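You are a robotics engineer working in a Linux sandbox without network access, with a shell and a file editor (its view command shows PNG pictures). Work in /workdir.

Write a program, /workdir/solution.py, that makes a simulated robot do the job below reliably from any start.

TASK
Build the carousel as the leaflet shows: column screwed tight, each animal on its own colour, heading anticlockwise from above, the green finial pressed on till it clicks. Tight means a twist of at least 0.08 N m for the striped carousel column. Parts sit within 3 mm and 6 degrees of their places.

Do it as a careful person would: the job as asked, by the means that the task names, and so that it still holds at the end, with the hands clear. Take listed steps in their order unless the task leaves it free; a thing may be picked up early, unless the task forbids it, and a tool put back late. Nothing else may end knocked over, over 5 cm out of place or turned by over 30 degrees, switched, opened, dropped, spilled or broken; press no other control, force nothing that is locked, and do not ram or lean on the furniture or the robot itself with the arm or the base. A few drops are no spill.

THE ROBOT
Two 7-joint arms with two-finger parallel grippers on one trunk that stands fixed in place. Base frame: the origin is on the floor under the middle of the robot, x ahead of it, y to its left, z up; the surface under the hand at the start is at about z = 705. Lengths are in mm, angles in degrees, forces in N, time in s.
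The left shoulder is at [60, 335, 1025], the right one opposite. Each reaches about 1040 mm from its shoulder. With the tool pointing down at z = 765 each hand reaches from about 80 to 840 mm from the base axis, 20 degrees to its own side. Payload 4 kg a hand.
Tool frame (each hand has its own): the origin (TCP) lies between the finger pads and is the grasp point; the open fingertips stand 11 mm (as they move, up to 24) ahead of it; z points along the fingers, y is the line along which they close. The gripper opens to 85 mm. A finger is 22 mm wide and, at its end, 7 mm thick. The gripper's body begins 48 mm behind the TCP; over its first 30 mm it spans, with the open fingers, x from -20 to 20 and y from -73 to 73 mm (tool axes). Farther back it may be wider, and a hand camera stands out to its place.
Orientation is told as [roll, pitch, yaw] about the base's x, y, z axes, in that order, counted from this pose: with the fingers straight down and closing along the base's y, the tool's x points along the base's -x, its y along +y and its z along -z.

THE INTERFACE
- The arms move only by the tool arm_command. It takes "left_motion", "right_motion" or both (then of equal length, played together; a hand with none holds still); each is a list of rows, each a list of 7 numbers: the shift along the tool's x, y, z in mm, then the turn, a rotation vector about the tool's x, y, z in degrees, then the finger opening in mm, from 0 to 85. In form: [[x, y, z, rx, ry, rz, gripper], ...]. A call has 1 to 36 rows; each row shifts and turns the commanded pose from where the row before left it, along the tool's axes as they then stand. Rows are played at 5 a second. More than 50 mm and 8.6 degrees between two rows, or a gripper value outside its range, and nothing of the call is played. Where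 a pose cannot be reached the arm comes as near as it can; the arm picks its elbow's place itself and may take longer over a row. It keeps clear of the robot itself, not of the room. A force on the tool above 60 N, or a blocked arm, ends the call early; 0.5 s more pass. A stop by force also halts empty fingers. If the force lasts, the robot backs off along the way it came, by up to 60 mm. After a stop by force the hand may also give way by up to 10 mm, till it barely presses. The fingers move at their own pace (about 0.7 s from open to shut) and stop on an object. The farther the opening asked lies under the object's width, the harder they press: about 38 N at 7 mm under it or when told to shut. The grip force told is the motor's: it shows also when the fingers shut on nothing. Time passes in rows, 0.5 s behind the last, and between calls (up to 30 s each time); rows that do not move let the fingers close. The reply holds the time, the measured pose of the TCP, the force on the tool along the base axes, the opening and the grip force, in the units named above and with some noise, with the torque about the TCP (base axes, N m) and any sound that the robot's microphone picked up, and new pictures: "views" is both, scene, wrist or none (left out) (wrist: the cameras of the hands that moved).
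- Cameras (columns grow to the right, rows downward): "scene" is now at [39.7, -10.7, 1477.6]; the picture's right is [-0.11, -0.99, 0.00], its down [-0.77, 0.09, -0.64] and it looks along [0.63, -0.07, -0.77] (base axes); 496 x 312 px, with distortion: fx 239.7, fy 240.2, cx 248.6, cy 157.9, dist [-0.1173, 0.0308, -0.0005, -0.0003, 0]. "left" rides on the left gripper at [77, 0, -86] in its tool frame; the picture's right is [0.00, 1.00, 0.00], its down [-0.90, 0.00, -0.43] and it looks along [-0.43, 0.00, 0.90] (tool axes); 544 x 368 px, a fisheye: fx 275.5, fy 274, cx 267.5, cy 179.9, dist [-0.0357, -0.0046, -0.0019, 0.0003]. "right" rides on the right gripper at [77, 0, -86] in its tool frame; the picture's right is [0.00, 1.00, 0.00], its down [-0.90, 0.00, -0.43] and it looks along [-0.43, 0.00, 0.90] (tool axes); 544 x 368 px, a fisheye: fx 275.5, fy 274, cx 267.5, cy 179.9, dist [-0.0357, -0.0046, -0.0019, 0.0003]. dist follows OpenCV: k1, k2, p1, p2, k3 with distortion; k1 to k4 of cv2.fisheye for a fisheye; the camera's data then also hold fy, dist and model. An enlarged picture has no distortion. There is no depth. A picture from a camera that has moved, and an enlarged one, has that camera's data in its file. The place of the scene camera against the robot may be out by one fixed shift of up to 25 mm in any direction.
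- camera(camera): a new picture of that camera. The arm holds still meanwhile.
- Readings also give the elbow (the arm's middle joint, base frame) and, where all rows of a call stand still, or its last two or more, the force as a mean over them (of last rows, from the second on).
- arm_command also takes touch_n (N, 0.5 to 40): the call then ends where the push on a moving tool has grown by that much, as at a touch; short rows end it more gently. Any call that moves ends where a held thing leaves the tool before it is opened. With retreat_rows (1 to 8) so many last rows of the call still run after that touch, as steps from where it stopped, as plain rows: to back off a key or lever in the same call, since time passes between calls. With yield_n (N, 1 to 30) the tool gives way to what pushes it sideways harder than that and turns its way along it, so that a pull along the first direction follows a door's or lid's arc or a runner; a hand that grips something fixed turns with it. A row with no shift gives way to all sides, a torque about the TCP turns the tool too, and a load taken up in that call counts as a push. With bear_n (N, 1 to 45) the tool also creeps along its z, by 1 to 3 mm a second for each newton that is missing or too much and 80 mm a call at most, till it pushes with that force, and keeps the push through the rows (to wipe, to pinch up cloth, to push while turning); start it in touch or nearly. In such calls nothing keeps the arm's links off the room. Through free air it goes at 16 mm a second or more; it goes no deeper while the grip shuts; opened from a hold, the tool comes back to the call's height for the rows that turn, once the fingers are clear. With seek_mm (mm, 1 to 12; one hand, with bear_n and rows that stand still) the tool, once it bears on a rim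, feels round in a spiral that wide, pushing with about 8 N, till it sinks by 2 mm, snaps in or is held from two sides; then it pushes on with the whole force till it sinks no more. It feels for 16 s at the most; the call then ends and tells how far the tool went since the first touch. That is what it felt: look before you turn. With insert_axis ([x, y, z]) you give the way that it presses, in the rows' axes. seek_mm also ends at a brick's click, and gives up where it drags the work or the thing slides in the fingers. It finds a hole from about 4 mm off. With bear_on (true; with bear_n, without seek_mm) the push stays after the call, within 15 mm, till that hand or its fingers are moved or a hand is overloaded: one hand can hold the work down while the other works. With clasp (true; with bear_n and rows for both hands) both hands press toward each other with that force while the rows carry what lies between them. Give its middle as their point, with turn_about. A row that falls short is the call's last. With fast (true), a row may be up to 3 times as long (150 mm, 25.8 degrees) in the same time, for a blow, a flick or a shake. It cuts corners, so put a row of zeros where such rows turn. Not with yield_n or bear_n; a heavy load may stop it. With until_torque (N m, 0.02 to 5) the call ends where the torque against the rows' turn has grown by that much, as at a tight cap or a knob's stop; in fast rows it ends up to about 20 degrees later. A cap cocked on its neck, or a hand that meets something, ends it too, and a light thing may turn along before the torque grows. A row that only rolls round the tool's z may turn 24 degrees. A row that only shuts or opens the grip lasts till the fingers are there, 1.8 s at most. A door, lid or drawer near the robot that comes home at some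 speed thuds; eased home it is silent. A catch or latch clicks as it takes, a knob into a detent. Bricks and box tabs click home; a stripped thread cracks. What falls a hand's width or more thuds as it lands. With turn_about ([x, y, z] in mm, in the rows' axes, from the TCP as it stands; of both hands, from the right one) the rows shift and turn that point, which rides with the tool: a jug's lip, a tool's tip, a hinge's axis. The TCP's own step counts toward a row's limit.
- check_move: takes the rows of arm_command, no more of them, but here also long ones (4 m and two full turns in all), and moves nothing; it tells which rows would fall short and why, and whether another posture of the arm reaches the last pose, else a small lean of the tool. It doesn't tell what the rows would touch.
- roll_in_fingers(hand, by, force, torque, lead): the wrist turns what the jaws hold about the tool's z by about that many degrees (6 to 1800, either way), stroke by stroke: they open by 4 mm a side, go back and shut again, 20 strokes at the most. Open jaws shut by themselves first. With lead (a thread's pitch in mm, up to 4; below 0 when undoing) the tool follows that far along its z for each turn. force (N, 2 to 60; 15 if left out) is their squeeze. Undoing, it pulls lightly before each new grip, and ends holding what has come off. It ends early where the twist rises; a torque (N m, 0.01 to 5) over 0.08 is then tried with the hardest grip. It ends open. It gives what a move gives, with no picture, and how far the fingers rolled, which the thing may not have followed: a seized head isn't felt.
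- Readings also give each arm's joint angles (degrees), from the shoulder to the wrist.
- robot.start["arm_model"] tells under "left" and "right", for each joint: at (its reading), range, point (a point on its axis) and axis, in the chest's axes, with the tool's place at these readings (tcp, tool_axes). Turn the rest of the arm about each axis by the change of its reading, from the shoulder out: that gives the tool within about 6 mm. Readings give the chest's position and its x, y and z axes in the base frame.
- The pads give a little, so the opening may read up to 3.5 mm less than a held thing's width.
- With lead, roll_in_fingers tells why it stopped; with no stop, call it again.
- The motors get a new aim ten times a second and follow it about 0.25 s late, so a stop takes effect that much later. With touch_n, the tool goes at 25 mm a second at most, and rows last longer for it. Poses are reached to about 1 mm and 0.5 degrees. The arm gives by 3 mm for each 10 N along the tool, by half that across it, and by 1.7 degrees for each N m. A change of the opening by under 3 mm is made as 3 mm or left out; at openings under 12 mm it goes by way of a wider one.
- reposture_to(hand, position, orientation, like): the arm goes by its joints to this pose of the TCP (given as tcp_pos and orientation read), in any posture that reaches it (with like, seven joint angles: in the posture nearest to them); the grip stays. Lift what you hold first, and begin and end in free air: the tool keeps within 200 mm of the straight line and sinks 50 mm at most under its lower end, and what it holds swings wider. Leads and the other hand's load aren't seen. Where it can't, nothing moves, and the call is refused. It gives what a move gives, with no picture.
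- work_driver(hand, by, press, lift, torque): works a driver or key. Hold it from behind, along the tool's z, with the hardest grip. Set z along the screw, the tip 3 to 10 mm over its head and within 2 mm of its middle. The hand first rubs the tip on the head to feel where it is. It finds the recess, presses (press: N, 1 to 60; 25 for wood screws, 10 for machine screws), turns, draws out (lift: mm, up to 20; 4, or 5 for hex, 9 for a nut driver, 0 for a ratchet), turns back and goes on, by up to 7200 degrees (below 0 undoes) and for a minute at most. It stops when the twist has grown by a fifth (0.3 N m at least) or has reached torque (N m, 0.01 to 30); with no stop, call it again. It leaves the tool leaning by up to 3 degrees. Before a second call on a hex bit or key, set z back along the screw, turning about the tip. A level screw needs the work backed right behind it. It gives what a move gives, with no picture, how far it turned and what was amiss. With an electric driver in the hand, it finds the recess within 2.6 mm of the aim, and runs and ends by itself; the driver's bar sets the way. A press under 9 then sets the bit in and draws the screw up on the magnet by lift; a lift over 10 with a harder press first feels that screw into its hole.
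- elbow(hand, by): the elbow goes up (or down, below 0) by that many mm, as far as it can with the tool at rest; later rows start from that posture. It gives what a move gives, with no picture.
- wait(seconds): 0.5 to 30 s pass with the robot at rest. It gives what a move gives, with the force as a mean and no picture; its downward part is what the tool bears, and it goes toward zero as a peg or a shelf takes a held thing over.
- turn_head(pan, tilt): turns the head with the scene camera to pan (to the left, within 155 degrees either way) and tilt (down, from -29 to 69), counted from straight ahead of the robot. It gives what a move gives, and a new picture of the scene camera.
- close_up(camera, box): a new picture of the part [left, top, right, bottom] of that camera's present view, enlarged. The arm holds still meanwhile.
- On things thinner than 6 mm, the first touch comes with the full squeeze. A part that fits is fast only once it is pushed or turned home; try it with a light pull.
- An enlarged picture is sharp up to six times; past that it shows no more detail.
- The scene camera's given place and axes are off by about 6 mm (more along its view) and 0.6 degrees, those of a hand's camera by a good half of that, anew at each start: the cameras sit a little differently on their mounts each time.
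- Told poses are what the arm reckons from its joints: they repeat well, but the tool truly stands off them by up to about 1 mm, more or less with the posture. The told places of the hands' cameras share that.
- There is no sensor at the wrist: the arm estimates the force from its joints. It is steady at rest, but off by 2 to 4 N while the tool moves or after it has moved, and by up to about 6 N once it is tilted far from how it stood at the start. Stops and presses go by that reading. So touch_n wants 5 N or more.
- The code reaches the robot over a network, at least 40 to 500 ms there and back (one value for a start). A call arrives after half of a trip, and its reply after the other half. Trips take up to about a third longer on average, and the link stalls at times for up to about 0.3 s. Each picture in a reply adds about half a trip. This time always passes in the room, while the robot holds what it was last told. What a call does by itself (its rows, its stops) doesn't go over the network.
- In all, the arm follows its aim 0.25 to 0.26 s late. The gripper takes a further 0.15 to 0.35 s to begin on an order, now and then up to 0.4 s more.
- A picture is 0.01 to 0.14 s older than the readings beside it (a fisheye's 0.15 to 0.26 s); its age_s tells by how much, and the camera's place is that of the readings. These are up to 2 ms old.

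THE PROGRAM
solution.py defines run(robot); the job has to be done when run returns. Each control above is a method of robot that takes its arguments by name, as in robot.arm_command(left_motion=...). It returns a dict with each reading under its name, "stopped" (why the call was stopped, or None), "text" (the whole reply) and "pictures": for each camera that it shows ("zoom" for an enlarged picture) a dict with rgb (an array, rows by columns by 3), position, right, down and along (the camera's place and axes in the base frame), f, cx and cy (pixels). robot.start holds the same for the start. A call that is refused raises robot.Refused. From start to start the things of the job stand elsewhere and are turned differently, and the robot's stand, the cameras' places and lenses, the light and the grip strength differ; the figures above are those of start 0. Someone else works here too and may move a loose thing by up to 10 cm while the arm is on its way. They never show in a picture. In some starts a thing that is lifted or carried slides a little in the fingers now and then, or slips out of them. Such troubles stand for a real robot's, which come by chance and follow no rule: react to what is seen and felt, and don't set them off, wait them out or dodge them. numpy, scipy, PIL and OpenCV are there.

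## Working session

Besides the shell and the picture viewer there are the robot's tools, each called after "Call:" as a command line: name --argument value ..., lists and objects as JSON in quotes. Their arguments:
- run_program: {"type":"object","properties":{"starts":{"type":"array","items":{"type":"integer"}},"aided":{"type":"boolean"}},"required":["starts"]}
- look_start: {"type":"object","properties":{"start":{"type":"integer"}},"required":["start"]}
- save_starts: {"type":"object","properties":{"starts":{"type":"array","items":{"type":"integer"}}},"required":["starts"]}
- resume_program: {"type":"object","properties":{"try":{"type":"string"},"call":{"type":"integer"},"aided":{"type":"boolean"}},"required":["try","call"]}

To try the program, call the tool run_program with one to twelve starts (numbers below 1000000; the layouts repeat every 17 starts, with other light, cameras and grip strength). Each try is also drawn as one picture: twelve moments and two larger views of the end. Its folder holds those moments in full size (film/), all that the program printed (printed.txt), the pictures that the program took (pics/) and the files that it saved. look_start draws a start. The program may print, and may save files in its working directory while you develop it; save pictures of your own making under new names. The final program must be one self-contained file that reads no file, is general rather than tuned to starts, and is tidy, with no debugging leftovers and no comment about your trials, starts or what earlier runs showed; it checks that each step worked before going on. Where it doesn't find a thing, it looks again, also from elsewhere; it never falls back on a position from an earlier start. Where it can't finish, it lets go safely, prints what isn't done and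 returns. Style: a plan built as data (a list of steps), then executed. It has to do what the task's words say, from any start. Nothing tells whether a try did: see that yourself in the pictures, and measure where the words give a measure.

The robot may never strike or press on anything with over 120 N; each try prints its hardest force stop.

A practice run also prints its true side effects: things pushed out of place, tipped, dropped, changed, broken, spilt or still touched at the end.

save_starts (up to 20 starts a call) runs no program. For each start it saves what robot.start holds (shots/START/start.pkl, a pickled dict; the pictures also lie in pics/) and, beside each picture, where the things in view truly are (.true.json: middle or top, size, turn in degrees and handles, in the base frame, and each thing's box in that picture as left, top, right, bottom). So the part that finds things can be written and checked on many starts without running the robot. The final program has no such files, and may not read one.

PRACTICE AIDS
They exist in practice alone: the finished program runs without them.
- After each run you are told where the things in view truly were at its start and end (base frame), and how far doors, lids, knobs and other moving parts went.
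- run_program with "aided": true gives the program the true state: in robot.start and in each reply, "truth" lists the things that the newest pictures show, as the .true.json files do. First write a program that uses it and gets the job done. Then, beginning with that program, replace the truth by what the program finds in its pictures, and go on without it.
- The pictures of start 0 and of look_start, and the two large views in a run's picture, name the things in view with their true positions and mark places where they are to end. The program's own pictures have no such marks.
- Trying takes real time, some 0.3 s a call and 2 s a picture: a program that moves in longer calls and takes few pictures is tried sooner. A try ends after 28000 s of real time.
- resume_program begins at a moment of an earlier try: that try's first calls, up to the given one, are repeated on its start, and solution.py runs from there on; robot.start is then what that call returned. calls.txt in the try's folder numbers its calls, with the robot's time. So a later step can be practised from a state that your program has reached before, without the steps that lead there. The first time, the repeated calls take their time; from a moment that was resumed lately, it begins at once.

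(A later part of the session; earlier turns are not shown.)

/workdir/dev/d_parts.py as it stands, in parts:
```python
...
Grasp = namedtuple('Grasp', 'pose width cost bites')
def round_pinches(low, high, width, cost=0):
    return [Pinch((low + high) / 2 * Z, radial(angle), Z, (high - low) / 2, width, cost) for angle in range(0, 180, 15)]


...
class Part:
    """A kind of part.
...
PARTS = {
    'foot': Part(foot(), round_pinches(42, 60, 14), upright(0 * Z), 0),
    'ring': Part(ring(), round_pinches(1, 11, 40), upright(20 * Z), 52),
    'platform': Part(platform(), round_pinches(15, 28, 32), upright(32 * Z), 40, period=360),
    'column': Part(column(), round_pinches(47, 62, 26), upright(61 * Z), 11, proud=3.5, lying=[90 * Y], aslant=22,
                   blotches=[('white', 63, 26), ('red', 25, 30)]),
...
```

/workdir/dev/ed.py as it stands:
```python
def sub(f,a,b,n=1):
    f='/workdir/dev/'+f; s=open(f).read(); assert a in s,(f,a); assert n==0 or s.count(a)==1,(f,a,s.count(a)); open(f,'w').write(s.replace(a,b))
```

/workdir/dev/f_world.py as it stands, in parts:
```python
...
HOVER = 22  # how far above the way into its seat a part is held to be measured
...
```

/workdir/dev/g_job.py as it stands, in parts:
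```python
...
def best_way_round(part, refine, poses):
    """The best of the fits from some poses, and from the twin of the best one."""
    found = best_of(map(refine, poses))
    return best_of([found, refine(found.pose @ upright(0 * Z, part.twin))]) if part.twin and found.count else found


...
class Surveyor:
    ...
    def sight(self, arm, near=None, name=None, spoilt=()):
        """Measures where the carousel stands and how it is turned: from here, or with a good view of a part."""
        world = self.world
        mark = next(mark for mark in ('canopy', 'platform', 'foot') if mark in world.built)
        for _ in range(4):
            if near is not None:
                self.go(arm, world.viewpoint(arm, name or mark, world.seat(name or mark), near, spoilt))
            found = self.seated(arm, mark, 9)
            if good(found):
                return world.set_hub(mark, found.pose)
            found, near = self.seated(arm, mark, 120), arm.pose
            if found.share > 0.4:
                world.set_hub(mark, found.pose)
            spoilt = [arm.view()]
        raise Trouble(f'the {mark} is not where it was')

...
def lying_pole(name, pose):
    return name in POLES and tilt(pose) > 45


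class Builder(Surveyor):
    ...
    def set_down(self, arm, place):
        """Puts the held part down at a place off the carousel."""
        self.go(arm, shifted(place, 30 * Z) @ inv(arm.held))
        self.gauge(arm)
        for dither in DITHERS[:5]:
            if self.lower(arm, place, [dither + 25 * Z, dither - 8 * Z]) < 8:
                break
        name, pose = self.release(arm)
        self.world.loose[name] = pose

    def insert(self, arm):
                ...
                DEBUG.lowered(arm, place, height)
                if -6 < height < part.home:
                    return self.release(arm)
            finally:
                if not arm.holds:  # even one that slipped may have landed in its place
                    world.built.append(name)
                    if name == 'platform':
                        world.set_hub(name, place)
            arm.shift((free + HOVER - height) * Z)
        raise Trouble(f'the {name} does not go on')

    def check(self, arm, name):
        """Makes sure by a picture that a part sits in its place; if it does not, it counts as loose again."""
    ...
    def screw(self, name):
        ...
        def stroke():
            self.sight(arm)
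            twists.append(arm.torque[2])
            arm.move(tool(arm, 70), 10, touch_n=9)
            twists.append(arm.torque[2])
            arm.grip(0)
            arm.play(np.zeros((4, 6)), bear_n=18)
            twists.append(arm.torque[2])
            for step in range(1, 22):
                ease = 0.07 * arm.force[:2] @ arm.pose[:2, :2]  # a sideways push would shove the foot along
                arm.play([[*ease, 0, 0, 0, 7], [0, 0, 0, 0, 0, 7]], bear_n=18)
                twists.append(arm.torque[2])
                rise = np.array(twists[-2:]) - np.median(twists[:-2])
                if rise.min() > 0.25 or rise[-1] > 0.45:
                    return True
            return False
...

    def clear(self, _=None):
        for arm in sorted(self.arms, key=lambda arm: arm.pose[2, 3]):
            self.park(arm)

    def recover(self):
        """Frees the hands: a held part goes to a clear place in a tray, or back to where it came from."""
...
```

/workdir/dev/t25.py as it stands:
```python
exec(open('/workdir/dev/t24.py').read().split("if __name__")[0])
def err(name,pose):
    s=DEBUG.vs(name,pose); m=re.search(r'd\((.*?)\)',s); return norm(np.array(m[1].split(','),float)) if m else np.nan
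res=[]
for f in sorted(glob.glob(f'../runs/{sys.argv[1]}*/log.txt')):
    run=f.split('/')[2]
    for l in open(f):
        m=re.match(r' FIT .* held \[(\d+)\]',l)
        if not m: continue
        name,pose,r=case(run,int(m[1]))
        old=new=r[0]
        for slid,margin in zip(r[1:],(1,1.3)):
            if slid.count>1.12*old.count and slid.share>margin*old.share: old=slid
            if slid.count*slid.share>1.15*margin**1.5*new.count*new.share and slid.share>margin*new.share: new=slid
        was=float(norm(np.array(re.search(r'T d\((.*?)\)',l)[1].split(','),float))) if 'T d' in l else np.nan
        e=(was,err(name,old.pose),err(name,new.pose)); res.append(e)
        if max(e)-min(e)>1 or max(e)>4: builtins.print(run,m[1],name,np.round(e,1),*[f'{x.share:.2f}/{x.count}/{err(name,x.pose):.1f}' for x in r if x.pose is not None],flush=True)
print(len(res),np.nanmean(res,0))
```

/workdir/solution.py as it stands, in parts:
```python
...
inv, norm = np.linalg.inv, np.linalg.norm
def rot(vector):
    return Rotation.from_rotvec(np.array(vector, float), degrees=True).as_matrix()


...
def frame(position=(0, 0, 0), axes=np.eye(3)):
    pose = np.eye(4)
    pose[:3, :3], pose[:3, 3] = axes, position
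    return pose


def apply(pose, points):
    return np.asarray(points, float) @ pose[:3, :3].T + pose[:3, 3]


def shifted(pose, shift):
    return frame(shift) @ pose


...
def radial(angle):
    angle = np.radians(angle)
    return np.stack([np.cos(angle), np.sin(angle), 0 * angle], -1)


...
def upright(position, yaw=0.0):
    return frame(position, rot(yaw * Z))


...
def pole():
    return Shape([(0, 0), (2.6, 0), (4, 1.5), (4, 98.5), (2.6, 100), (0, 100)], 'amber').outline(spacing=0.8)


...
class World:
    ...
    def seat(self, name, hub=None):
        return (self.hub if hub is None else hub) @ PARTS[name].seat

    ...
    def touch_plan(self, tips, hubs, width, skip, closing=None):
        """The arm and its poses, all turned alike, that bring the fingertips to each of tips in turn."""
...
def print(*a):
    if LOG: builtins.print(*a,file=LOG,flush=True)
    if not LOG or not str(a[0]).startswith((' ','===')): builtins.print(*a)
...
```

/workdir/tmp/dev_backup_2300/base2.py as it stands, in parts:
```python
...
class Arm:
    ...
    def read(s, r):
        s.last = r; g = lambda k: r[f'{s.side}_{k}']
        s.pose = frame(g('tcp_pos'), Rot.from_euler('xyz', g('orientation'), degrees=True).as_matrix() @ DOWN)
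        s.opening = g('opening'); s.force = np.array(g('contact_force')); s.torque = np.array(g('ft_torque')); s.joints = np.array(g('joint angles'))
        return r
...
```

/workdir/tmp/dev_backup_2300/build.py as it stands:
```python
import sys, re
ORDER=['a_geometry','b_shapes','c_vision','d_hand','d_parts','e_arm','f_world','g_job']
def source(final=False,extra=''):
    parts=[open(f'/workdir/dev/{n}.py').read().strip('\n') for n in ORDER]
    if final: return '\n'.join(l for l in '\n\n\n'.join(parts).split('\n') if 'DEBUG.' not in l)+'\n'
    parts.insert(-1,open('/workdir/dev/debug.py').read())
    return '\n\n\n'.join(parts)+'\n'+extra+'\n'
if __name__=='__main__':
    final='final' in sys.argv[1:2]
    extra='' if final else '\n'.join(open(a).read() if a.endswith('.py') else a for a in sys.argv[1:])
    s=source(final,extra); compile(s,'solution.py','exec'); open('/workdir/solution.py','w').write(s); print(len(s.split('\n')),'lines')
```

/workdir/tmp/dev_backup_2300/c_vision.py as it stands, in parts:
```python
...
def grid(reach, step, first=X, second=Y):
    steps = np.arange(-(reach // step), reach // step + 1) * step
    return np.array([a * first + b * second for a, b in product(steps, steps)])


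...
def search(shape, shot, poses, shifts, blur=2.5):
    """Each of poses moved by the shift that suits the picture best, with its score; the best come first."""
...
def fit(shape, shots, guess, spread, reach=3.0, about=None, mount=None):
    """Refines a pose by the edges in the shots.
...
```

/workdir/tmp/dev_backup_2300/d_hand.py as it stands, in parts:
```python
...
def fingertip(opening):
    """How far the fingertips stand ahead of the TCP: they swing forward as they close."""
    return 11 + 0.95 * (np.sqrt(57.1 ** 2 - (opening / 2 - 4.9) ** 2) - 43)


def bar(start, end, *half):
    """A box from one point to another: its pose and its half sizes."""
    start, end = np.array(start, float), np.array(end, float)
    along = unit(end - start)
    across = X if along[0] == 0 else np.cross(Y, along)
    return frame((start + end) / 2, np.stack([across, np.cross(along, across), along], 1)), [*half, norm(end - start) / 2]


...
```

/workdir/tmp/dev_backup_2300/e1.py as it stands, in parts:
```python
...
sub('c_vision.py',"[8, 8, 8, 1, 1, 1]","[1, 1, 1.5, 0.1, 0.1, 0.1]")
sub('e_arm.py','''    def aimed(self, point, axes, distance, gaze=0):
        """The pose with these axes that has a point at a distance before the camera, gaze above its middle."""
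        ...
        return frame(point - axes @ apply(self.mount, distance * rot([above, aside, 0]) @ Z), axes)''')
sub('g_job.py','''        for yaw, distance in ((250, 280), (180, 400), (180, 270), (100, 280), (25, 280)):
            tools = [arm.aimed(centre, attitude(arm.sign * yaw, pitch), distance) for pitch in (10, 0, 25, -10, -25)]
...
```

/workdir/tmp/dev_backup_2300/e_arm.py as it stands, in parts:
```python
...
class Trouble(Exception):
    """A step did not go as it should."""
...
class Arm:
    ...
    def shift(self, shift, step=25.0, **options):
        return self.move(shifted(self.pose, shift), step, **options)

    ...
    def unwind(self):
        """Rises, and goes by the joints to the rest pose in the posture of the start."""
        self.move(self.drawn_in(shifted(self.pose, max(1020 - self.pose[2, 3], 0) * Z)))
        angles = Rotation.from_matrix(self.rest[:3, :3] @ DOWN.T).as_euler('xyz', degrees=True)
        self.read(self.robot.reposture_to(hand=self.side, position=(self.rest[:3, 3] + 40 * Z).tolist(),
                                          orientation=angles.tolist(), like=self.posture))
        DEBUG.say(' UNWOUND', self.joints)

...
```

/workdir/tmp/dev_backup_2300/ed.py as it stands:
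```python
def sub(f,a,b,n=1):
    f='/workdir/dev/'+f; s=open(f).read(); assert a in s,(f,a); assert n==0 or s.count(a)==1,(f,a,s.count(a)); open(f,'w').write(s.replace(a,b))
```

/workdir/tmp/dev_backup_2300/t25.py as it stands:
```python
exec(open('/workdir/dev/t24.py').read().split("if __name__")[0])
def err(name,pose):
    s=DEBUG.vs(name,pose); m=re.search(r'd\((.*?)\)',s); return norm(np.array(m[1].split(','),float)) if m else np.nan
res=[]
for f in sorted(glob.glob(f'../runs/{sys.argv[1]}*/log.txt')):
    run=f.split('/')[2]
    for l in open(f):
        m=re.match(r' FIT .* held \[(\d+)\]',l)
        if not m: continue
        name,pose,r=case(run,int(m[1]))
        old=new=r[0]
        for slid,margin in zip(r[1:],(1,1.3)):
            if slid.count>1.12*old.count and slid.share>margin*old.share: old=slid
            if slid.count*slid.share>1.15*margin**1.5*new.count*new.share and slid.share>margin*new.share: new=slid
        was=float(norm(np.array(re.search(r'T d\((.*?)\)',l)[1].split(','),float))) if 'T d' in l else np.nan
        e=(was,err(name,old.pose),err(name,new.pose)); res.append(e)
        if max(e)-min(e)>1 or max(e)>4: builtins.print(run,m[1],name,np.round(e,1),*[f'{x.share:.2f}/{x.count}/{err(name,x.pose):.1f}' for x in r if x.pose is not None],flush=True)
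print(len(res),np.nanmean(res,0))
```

```bash
cd /workdir/dev && grep -v "^   #\|in hand ch\|platform seated" ../runs/031_start27/log.txt | cut -c1-150 | awk 'NR<22 || (NR>48 && NR<75)'
```

```text
=== STEP 9 the blue pole in its hole call 258 t 0 cpu 3
 SPOTS blue pole 1 (732,-304) 0.64 (707,-101) 0.24
 FIT blue pole spotted [2] (731.7,-303.1,711.0) y0.1 t(0.0,-0.8) 1.0 223  T d(1.0,-7.1,-20.0) y-91 t1
 MOVE blue pole right cost 2 width 8+13 y-180 l1 y178 l0 turn 0 cpu 4
 FIT blue pole measured [3] (707.3,-295.2,711.4) y-2.4 t(-0.3,-0.0) 0.95 215  T d(-22.7,1.1,-19.6) y-91 t1
 FIT blue pole measured [3, 4] (731.5,-296.3,711.2) y-4.2 t(-0.3,-0.9) 0.93 415  T d(0.7,-0.0,-19.8) y-91 t1
 MOVE blue pole right cost 3 width 8+13 y-169 l1 y178 l0 turn 0 cpu 5
 FIT blue pole hover [5] (730.3,-296.6,711.3) y-4.9 t(-0.3,-0.9) 0.92 202  T d(-0.5,-0.3,-19.7) y-91 t1
 FIT blue pole held [7] (619.8,-10.7,802.6) y-16.9 t(-0.0,11.7) 0.91 116  T d(-4.0,0.3,-26.5) y-103 t0
 FIT blue pole held [8] (617.4,-81.9,765.1) y-2.4 t(0.6,-0.5) 0.96 125  T d(-1.0,0.6,-34.9) y-89 t12
 FIT blue pole held [9] (618.7,-80.9,771.4) y-3.1 t(0.0,1.2) 1.0 135  T d(-0.2,0.1,-36.6) y-89 t11
 LOWERED blue pole height -8.1 [0.01 0.07]
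 FIT blue pole held [11] (663.5,-248.1,780.6) y11.7 t(-1.0,-0.9) 0.93 128  T d(-0.2,-0.2,-38.4) y-74 t12
 FIT blue pole held [12] (619.3,-80.7,775.5) y13.4 t(1.3,-0.2) 1.0 129  T d(-0.9,0.2,-36.5) y-73 t12
 LOWERED blue pole height -8.1 [0.22 0.43]
 FIT blue pole held [14] (662.6,-247.6,781.4) y12.1 t(-0.8,-0.7) 0.88 114  T d(-1.0,-0.9,-37.6) y-74 t11
 FIT blue pole held [15] (618.7,-80.2,774.4) y-2.3 t(0.9,0.5) 0.98 136  T d(-0.8,0.0,-36.6) y-88 t11
 FIT blue pole held [16] (616.9,-81.0,773.6) y12.6 t(-0.1,0.3) 1.0 131  T d(-0.8,0.1,-36.4) y-73 t11
 LOWERED blue pole height -8.6 [ 0.12 -0.44]
 FIT blue pole held [18] (662.8,-247.4,781.8) y12.2 t(-0.4,-0.9) 1.0 128  T d(-1.0,-1.1,-37.2) y-73 t11
 FIT blue pole held [19] (619.4,-79.2,774.2) y-2.4 t(0.1,2.2) 0.97 112  T d(0.3,0.7,-35.8) y-88 t11
 FIT blue pole held [46] (636.1,-14.4,781.3) y-2.3 t(-0.5,0.5) 0.96 110  T d(-3.4,-0.9,-29.7) y-88 t8
 FIT blue pole held [47] (617.7,-81.3,769.6) y-2.0 t(-0.1,1.3) 0.98 122  T d(-3.2,-0.2,-33.4) y-88 t9
 LOWERED blue pole height -7.8 [-0.36  0.19]
 FIT blue pole held [49] (637.8,-14.1,788.1) y-2.6 t(0.4,-3.0) 1.0 108  T d(-1.8,-0.4,-24.9) y-88 t10
 FIT blue pole held [50] (616.1,-81.6,762.7) y-2.8 t(-0.6,5.3) 0.91 127  T d(-2.3,-0.1,-34.5) y-88 t7
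 FIT blue pole held [51] (620.7,-81.7,773.5) y-1.7 t(0.1,-1.2) 0.98 129  T d(-0.3,0.2,-34.6) y-88 t13
 LOWERED blue pole height -8.5 [0.2 0.7]
 FIT blue pole held [53] (663.4,-246.9,779.2) y12.2 t(-1.3,0.4) 0.95 132  T d(-0.3,0.2,-39.8) y-74 t12
 FIT blue pole held [54] (617.9,-79.6,776.2) y13.2 t(1.7,-0.1) 0.96 128  T d(-0.2,0.9,-35.8) y-73 t12
 LOWERED blue pole height -7.6 [-0.29 -0.08]
 FIT blue pole held [56] (667.0,-245.3,795.3) y11.4 t(-0.1,-4.7) 0.97 107  T d(-1.1,-0.2,-24.8) y-74 t12
 FIT blue pole held [57] (614.4,-79.8,763.6) y-1.5 t(0.9,2.8) 0.98 122  T d(-4.2,-0.6,-33.5) y-87 t8
 FIT blue pole held [58] (619.0,-79.3,772.5) y-2.1 t(0.1,1.3) 0.91 123  T d(-0.9,-0.5,-34.5) y-88 t10
 LOWERED blue pole height -8.1 [0.1  1.11]
 FIT blue pole held [60] (663.7,-246.5,781.6) y12.4 t(-1.1,-0.7) 0.88 118  T d(-1.9,-0.6,-37.4) y-74 t11
 FIT blue pole held [61] (619.6,-82.6,777.2) y-2.5 t(1.1,-1.2) 0.98 125  T d(-1.4,0.5,-32.8) y-88 t11
 LOWERED blue pole height -8.5 [-0.67  1.15]
 FIT blue pole held [63] (635.5,-13.4,778.1) y-2.8 t(-0.3,-0.6) 0.98 118  T d(-2.0,-0.2,-31.9) y-88 t10
 FIT blue pole held [64] (619.7,-80.8,775.4) y-2.1 t(0.5,-0.8) 0.97 112  T d(-2.9,-0.2,-29.7) y-88 t9
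 LOWERED blue pole height -8.9 [0.01 0.76]
 FIT blue pole held [66] (636.5,-13.8,780.5) y-2.8 t(-0.5,0.2) 0.97 114  T d(-3.3,-1.3,-29.5) y-88 t8
 FIT blue pole held [67] (622.6,-80.0,774.9) y-2.0 t(0.6,-0.5) 0.93 108  T d(-1.8,-0.6,-27.1) y-88 t9
 LOWERED blue pole height -7.5 [-0.01  0.88]
 FIT blue pole held [69] (636.1,-14.4,779.2) y-2.7 t(-0.6,0.3) 0.95 110  T d(-3.6,-0.9,-29.8) y-88 t8
 FIT blue pole held [70] (620.0,-79.0,776.9) y-2.5 t(0.3,-0.7) 0.97 108  T d(-2.6,-0.2,-26.1) y-88 t8
 LOWERED blue pole height -8.1 [0.62 1.13]
```

```bash
cd /workdir/dev && cat > /tmp/e.py <<'EOF'
exec(open('/workdir/dev/ed.py').read())
sub('g_job.py',"[dither + 25 * Z, dither - 8 * Z]","[dither + 25 * Z, dither - 40 * Z]")
sub('g_job.py',"""            arm.shift((free + HOVER - height) * Z)
""","""            arm.shift((free + HOVER - height) * Z)
            if height <= -6:
                raise Trouble(f'the {name} met nothing where its seat should be')
""")
EOF
python3 /tmp/e.py; python3 resume.py 029_start27 12 "_st['loose'].pop('duck'); DEBUG.stop_at=13"; sed -n 938,988p ../runs/029_start27/log.txt | grep -v "^   #" | cut -c1-150
```

```text
/workdir/runs/029_start27 call 793
=== STEP 12 the duck on its colour call 793 t 1113 cpu 204
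 MOVE duck right cost 147 width 20+13 y-95 l25 y136 l25 turn -60 cpu 207
 FIT platform seated [406] (654.9,-120.8,737.4) y-163.5 t(0.0,0.0) 0.95 452  T d(-0.1,0.2,0.4) y151 t0
 FIT yellow pole seated [407] (669.9,-171.6,740.0) y-163.5 t(0.1,-0.2) 0.89 216  T d(-0.3,0.2,0.0) y176 t0
 FIT platform seated [408] (654.4,-120.3,737.3) y-172.8 t(0.0,0.0) 0.93 420  T d(-0.6,0.7,0.3) y142 t0
 FIT platform seated [409] (655.0,-120.0,737.4) y167.8 t(0.0,0.0) 0.93 419  T d(0.0,0.0,0.4) y123 t0
 FIT platform seated [410] (655.4,-120.2,737.3) y150.4 t(0.0,0.0) 0.93 417  T d(0.4,0.8,0.3) y105 t0
 FIT platform seated [411] (655.1,-120.1,737.3) y138.2 t(0.0,-0.0) 0.94 406  T d(0.1,0.9,0.3) y93 t0
 FIT platform seated [412] (655.4,-120.1,737.3) y138.1 t(-0.0,-0.0) 0.95 449  T d(0.4,-0.1,0.3) y93 t0
 MOVE duck right cost 112 width 20+13 y-95 l25 y138 l25 turn 0 cpu 212
 FIT duck measured [413] (646.6,-385.1,711.3) y85.4 t(-0.1,0.0) 0.99 177  T d(-0.3,0.1,-0.2) y85 t0
 MOVE duck right cost 112 width 20+13 y-95 l25 y138 l25 turn 0 cpu 215
 FIT duck hover [414] (648.1,-385.0,711.3) y90.3 t(-0.1,-0.0) 0.07 11  T d(-17.9,49.2,-0.2) y81 t0
Trouble with the duck on its colour: the duck is not as it was
 MOVE duck right cost 112 width 20+13 y-95 l25 y138 l25 turn 0 cpu 216
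 FIT duck measured [415] (666.3,-396.9,711.8) y-103.8 t(23.7,2.5) 0.31 46  T d(0.9,27.2,-1.8) y81 t0
Trouble with the duck on its colour: the duck is not where it was
 SPOTS duck 416 (665,-434) 0.50
 FIT duck spotted [417] (665.1,-434.2,711.2) y81.7 t(-0.1,0.4) 0.99 179  T d(-0.6,-0.0,-0.3) y81 t0
 MOVE duck right cost 114 width 20+13 y-98 l25 y138 l25 turn 0 cpu 219
 FIT duck measured [418] (665.3,-433.8,711.2) y81.2 t(-0.1,-0.0) 0.98 172  T d(-0.5,0.4,-0.3) y81 t0
 MOVE duck right cost 114 width 20+13 y-99 l25 y138 l25 turn 0 cpu 222
 FIT duck hover [419] (665.5,-433.9,711.2) y81.4 t(-0.0,-0.0) 0.78 115  T d(-0.4,0.3,-0.3) y81 t0
 DROPPED duck (629.3,-174.4,885.8)
Trouble with the duck on its colour: it slipped out of the fingers
 SPOTS duck 420 (710,-213) 0.42 (786,-105) 0.17 (630,-175) 0.17
 FIT duck spotted [421] (712.7,-215.7,717.5) y137.4 t(77.2,-61.8) 0.7 108  T d(0.8,-0.1,-6.4) y142 t80
Trouble with the duck on its colour: no grasp takes the duck to its place
LOST duck carousel duck (699,-230,721) t80
```

Call:
resume_program --try "029_start27" --call 829 --aided true

```text
start 27: the program ran to its end; ended at 1274 s after 38 calls; force stops 0; side effects: none; picture: runs/032_start27/film.png
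truly, at the start (base frame, mm): carousel foot middle [654.0, -120.0, 741.0], turned -125.0 degrees; wooden spacer ring middle [801.0, 100.0, 717.0], turned -89.0 degrees; carousel platform middle [749.0, 250.0, 725.0], turned -69.0 degrees; carousel pole middle [660.0, -295.0, 761.0], turned -90.0 degrees; carousel pole middle [710.0, -295.0, 761.0], turned -90.0 degrees; carousel pole middle [760.0, -295.0, 761.0], turned -90.0 degrees; carousel pole middle [810.0, -295.0, 761.0], turned -90.0 degrees; carousel dog middle [631.0, 282.0, 732.0], turned -81.0 degrees; carousel duck middle [647.0, -384.0, 731.0], turned 85.0 degrees; carousel fish middle [635.0, 168.0, 729.0], turned -101.0 degrees; carousel rabbit middle [718.0, -583.0, 727.0], turned 11.0 degrees; carousel canopy middle [765.0, -445.0, 730.0], turned -80.0 degrees; striped carousel column middle [721.0, 99.0, 765.0], turned -89.0 degrees; carousel finial middle [646.0, 90.0, 724.0], turned -89.0 degrees; wooden play tray middle [720.0, 199.0, 712.0], turned -89.0 degrees; wooden play tray middle [735.0, -400.0, 718.0], turned -90.0 degrees
truly, at the end (base frame, mm): carousel foot middle [655.0, -121.0, 741.0], turned -128.0 degrees; carousel platform middle [655.0, -120.0, 751.0], turned 94.0 degrees; carousel pole middle [615.0, -86.0, 790.0], turned -146.0 degrees; carousel pole middle [621.0, -161.0, 790.0], turned 179.0 degrees; carousel pole middle [725.0, -163.0, 709.0], turned -62.0 degrees; carousel pole middle [740.0, -302.0, 735.0], turned -87.0 degrees; carousel dog middle [636.0, 247.0, 732.0], turned -83.0 degrees; carousel duck middle [622.0, -162.0, 771.0], turned -42.0 degrees; carousel fish middle [635.0, 168.0, 729.0], turned -101.0 degrees; carousel rabbit middle [718.0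, -583.0, 727.0], turned 11.0 degrees; carousel canopy middle [765.0, -445.0, 730.0], turned -80.0 degrees; striped carousel column middle [655.0, -121.0, 820.0], turned -126.0 degrees; carousel finial middle [646.0, 90.0, 724.0], turned -89.0 degrees; left birch drawer middle [731.0, -106.0, 591.0], slid to 0.0 (shut 0.0, open 304.0); wooden play tray middle [735.0, -400.0, 718.0], turned -90.0 degrees; blue stacking ring middle [935.0, -320.0, 714.0], turned -90.0 degrees
truly, parts that move: left birch drawer slides from 0 (shut) to 304 (open) mm: 0 at the start, 0 to 0 on the way, 0 at the end; top grey drawer slides from 0 (shut) to 296 (open) mm: 0 at the start, 0 to 0 on the way, 0 at the end; middle grey drawer slides from 0 (shut) to 296 (open) mm: 0 at the start, 0 to 0 on the way, 0 at the end; middle birch drawer slides from 0 (shut) to 304 (open) mm: 0 at the start, 0 to 0 on the way, 0 at the end
```

```bash
cd /workdir/dev && cat > /tmp/e.py <<'EOF'
exec(open('/workdir/dev/ed.py').read())
sub('g_job.py',"""    def clear(self, _=None):
""","""    def clear(self, _=None):
        self.recover()
""")
sub('e_arm.py',"in the posture of the start.","in the posture that the arm began in.")
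EOF
python3 /tmp/e.py; python3 build.py final; awk 'length>120{print FILENAME":"FNR":"length": "$0}' a_geometry.py b_shapes.py c_vision.py d_hand.py d_parts.py e_arm.py f_world.py g_job.py | grep -v DEBUG | cut -c1-190; python3 -m pyflakes ../solution.py 2>&1 | head; python3 -m pycodestyle --version
```

```text
1668 lines
c_vision.py:122:125:         inner, outer = (cv2.GaussianBlur(painted, (0, 0), k * size / 3, borderType=cv2.BORDER_CONSTANT) for k in (0.35, 0.8))
d_hand.py:13:122:     return frame((start + end) / 2, np.stack([across, np.cross(along, across), along], 1)), [*half, norm(end - start) / 2]
d_hand.py:27:121:         boxes = [bar((0, side * a[0], a[1]), (0, side * b[0], b[1]), *size) for a, b, *size in links for side in (1, -1)]
d_hand.py:34:122:         self.corners = np.vstack([apply(pose, np.array(list(product((-1, 1), repeat=3))) * size) for pose, size in boxes])
d_parts.py:34:124:             yield Grasp(frame(pinch.centre + axes @ raised - fingertip(pinch.width) * ahead, axes), pinch.width, pinch.cost,
d_parts.py:78:122:     **{name: Part(pole(), round_pinches(60, 96, 8) + round_pinches(88, 100, 8, 50), upright(53 * radial(90 * k) + 35 * Z),
g_job.py:90:124:         return search(part.shape, shot, [shifted(rest, base) for rest in part.rests], grid(reach, step), max(step - 1, 2.5))
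g_job.py:122:122:         """Looks for parts from where the hand is: near a point or in its tray, then all over; returns those not found."""
g_job.py:208:125:         found = best_way_round(part, lambda pose: fit(part.shape, [shot], pose, spread, about=pose), [g for _, g in guesses])
g_job.py:403:128:         """The move that takes a part to its seat, or else to a place from which the way on is easier; None if there is none."""
g_job.py:414:122:         poses = [now, now @ frame(100 * Z, rot(180 * X))] if lying_pole(name, now) else [now]  # either end may be its top
g_job.py:541:128:             touch = world.touch_plan([apply(world.seat(name), PARTS[name].shape.section[:, 1].max() * Z)], [world.hub], 0, name)
python3.13: No module named pyflakes
python3.13: No module named pycodestyle
```

```bash
cd /workdir/dev && cat > /tmp/e.py <<'EOF'
exec(open('/workdir/dev/ed.py').read())
sub('c_vision.py',"""        inner, outer = (cv2.GaussianBlur(painted, (0, 0), k * size / 3, borderType=cv2.BORDER_CONSTANT) for k in (0.35, 0.8))
""","""        inner, outer = (cv2.GaussianBlur(painted, (0, 0), share * size / 3, borderType=cv2.BORDER_CONSTANT)
                        for share in (0.35, 0.8))
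""")
sub('d_hand.py',"""    return frame((start + end) / 2, np.stack([across, np.cross(along, across), along], 1)), [*half, norm(end - start) / 2]
""","""    axes = np.stack([across, np.cross(along, across), along], 1)
    return frame((start + end) / 2, axes), [*half, norm(end - start) / 2]
""")
sub('d_hand.py',"""        boxes = [bar((0, side * a[0], a[1]), (0, side * b[0], b[1]), *size) for a, b, *size in links for side in (1, -1)]
""","""        boxes = [bar((0, side * a[0], a[1]), (0, side * b[0], b[1]), *size)
                 for a, b, *size in links for side in (1, -1)]
""")
sub('d_hand.py',"""        self.corners = np.vstack([apply(pose, np.array(list(product((-1, 1), repeat=3))) * size) for pose, size in boxes])
""","""        cube = np.array(list(product((-1, 1), repeat=3)))
        self.corners = np.vstack([apply(pose, cube * size) for pose, size in boxes])
""")
sub('d_parts.py',"""            yield Grasp(frame(pinch.centre + axes @ raised - fingertip(pinch.width) * ahead, axes), pinch.width, pinch.cost,
                        [(bite, length) for bite, length in bites if length >= 5])
""","""            tool = frame(pinch.centre + axes @ raised - fingertip(pinch.width) * ahead, axes)
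            yield Grasp(tool, pinch.width, pinch.cost, [(bite, length) for bite, length in bites if length >= 5])
""")
sub('d_parts.py',"""    **{name: Part(pole(), round_pinches(60, 96, 8) + round_pinches(88, 100, 8, 50), upright(53 * radial(90 * k) + 35 * Z),
                  11, lying=[90 * Y], aslant=22, blotches=[('amber', 50, 30), ('amber', 4, 40)])
""","""    **{name: Part(pole(), round_pinches(60, 96, 8) + round_pinches(88, 100, 8, cost=50),
                  upright(53 * radial(90 * k) + 35 * Z), 11, lying=[90 * Y], aslant=22,
                  blotches=[('amber', 50, 30), ('amber', 4, 40)])
""")
sub('g_job.py',"""        return search(part.shape, shot, [shifted(rest, base) for rest in part.rests], grid(reach, step), max(step - 1, 2.5))
""","""        poses = [shifted(rest, base) for rest in part.rests]
        return search(part.shape, shot, poses, grid(reach, step), blur=max(step - 1, 2.5))
""")
sub('g_job.py',"Looks for parts from where the hand is: near a point or in its tray, then all over; returns those not found.","Looks for parts from here: near a point or in the hand's tray, then all over; returns those not found.")
sub('g_job.py',"""        found = best_way_round(part, lambda pose: fit(part.shape, [shot], pose, spread, about=pose), [g for _, g in guesses])
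""","""        found = best_way_round(part, lambda pose: fit(part.shape, [shot], pose, spread, about=pose),
                               [guess for _, guess in guesses])
""")
sub('g_job.py',"The move that takes a part to its seat, or else to a place from which the way on is easier; None if there is none.","The move that takes a part to its seat, or else to a place from which the way on is easier, or None.")
sub('g_job.py',"""        poses = [now, now @ frame(100 * Z, rot(180 * X))] if lying_pole(name, now) else [now]  # either end may be its top
""","""        poses = [now]
        if lying_pole(name, now):  # either end may become its top
            poses.append(now @ frame(100 * Z, rot(180 * X)))
""")
sub('g_job.py',"""        world = self.world

        def plan():
            touch = world.touch_plan([apply(world.seat(name), PARTS[name].shape.section[:, 1].max() * Z)], [world.hub], 0, name)
""","""        world, height = self.world, PARTS[name].shape.section[:, 1].max()

        def plan():
            touch = world.touch_plan([apply(world.seat(name), height * Z)], [world.hub], 0, name)
""")
EOF
python3 /tmp/e.py; python3 build.py final; awk 'length>120' ../solution.py | cut -c1-160; grep -n "DEBUG" ../solution.py; python3 - <<'EOF'
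import ast,re,collections
src=open('/workdir/solution.py').read(); tree=ast.parse(src)
names=[n.name for n in ast.walk(tree) if isinstance(n,(ast.FunctionDef,ast.ClassDef))]+[t.id for n in tree.body if isinstance(n,ast.Assign) for x in n.targets for t in ast.walk(x) if isinstance(t,ast.Name)]
print('used once:',[n for n in set(names) if len(re.findall(r'\b'+n+r'\b',src))<2])
for f in ast.walk(tree):
    if isinstance(f,ast.FunctionDef):
        st={n.id for n in ast.walk(f) if isinstance(n,ast.Name) and isinstance(n.ctx,ast.Store)}|{a.arg for a in f.args.args}
        ld={n.id for n in ast.walk(f) if isinstance(n,ast.Name) and isinstance(n.ctx,ast.Load)}
        un=st-ld-{'_','self'}
        if un: print(f.name,un)
attrs=collections.Counter((n.attr,type(n.ctx).__name__) for n in ast.walk(tree) if isinstance(n,ast.Attribute))
print('attrs never read',[a for (a,c) in attrs if c=='Store' and (a,'Load') not in attrs])
EOF
```

```text
1677 lines
used once: ['run']
screw {'step'}
stroke {'step'}
attrs never read []
```

```bash
cd /workdir/dev && python3 - <<'EOF'
exec(open('/workdir/dev/ed.py').read())
sub('g_job.py',"for step in range(1, 22):","for _ in range(21):")
EOF
python3 build.py; df -h /workdir | tail -1; du -sh ../runs; du -sh ../runs/025_start18; pgrep -fa t25.py
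```

```text
1775 lines
/dev/vda        252G   12G   70G  15% /
11G	../runs
282M	../runs/025_start18
```

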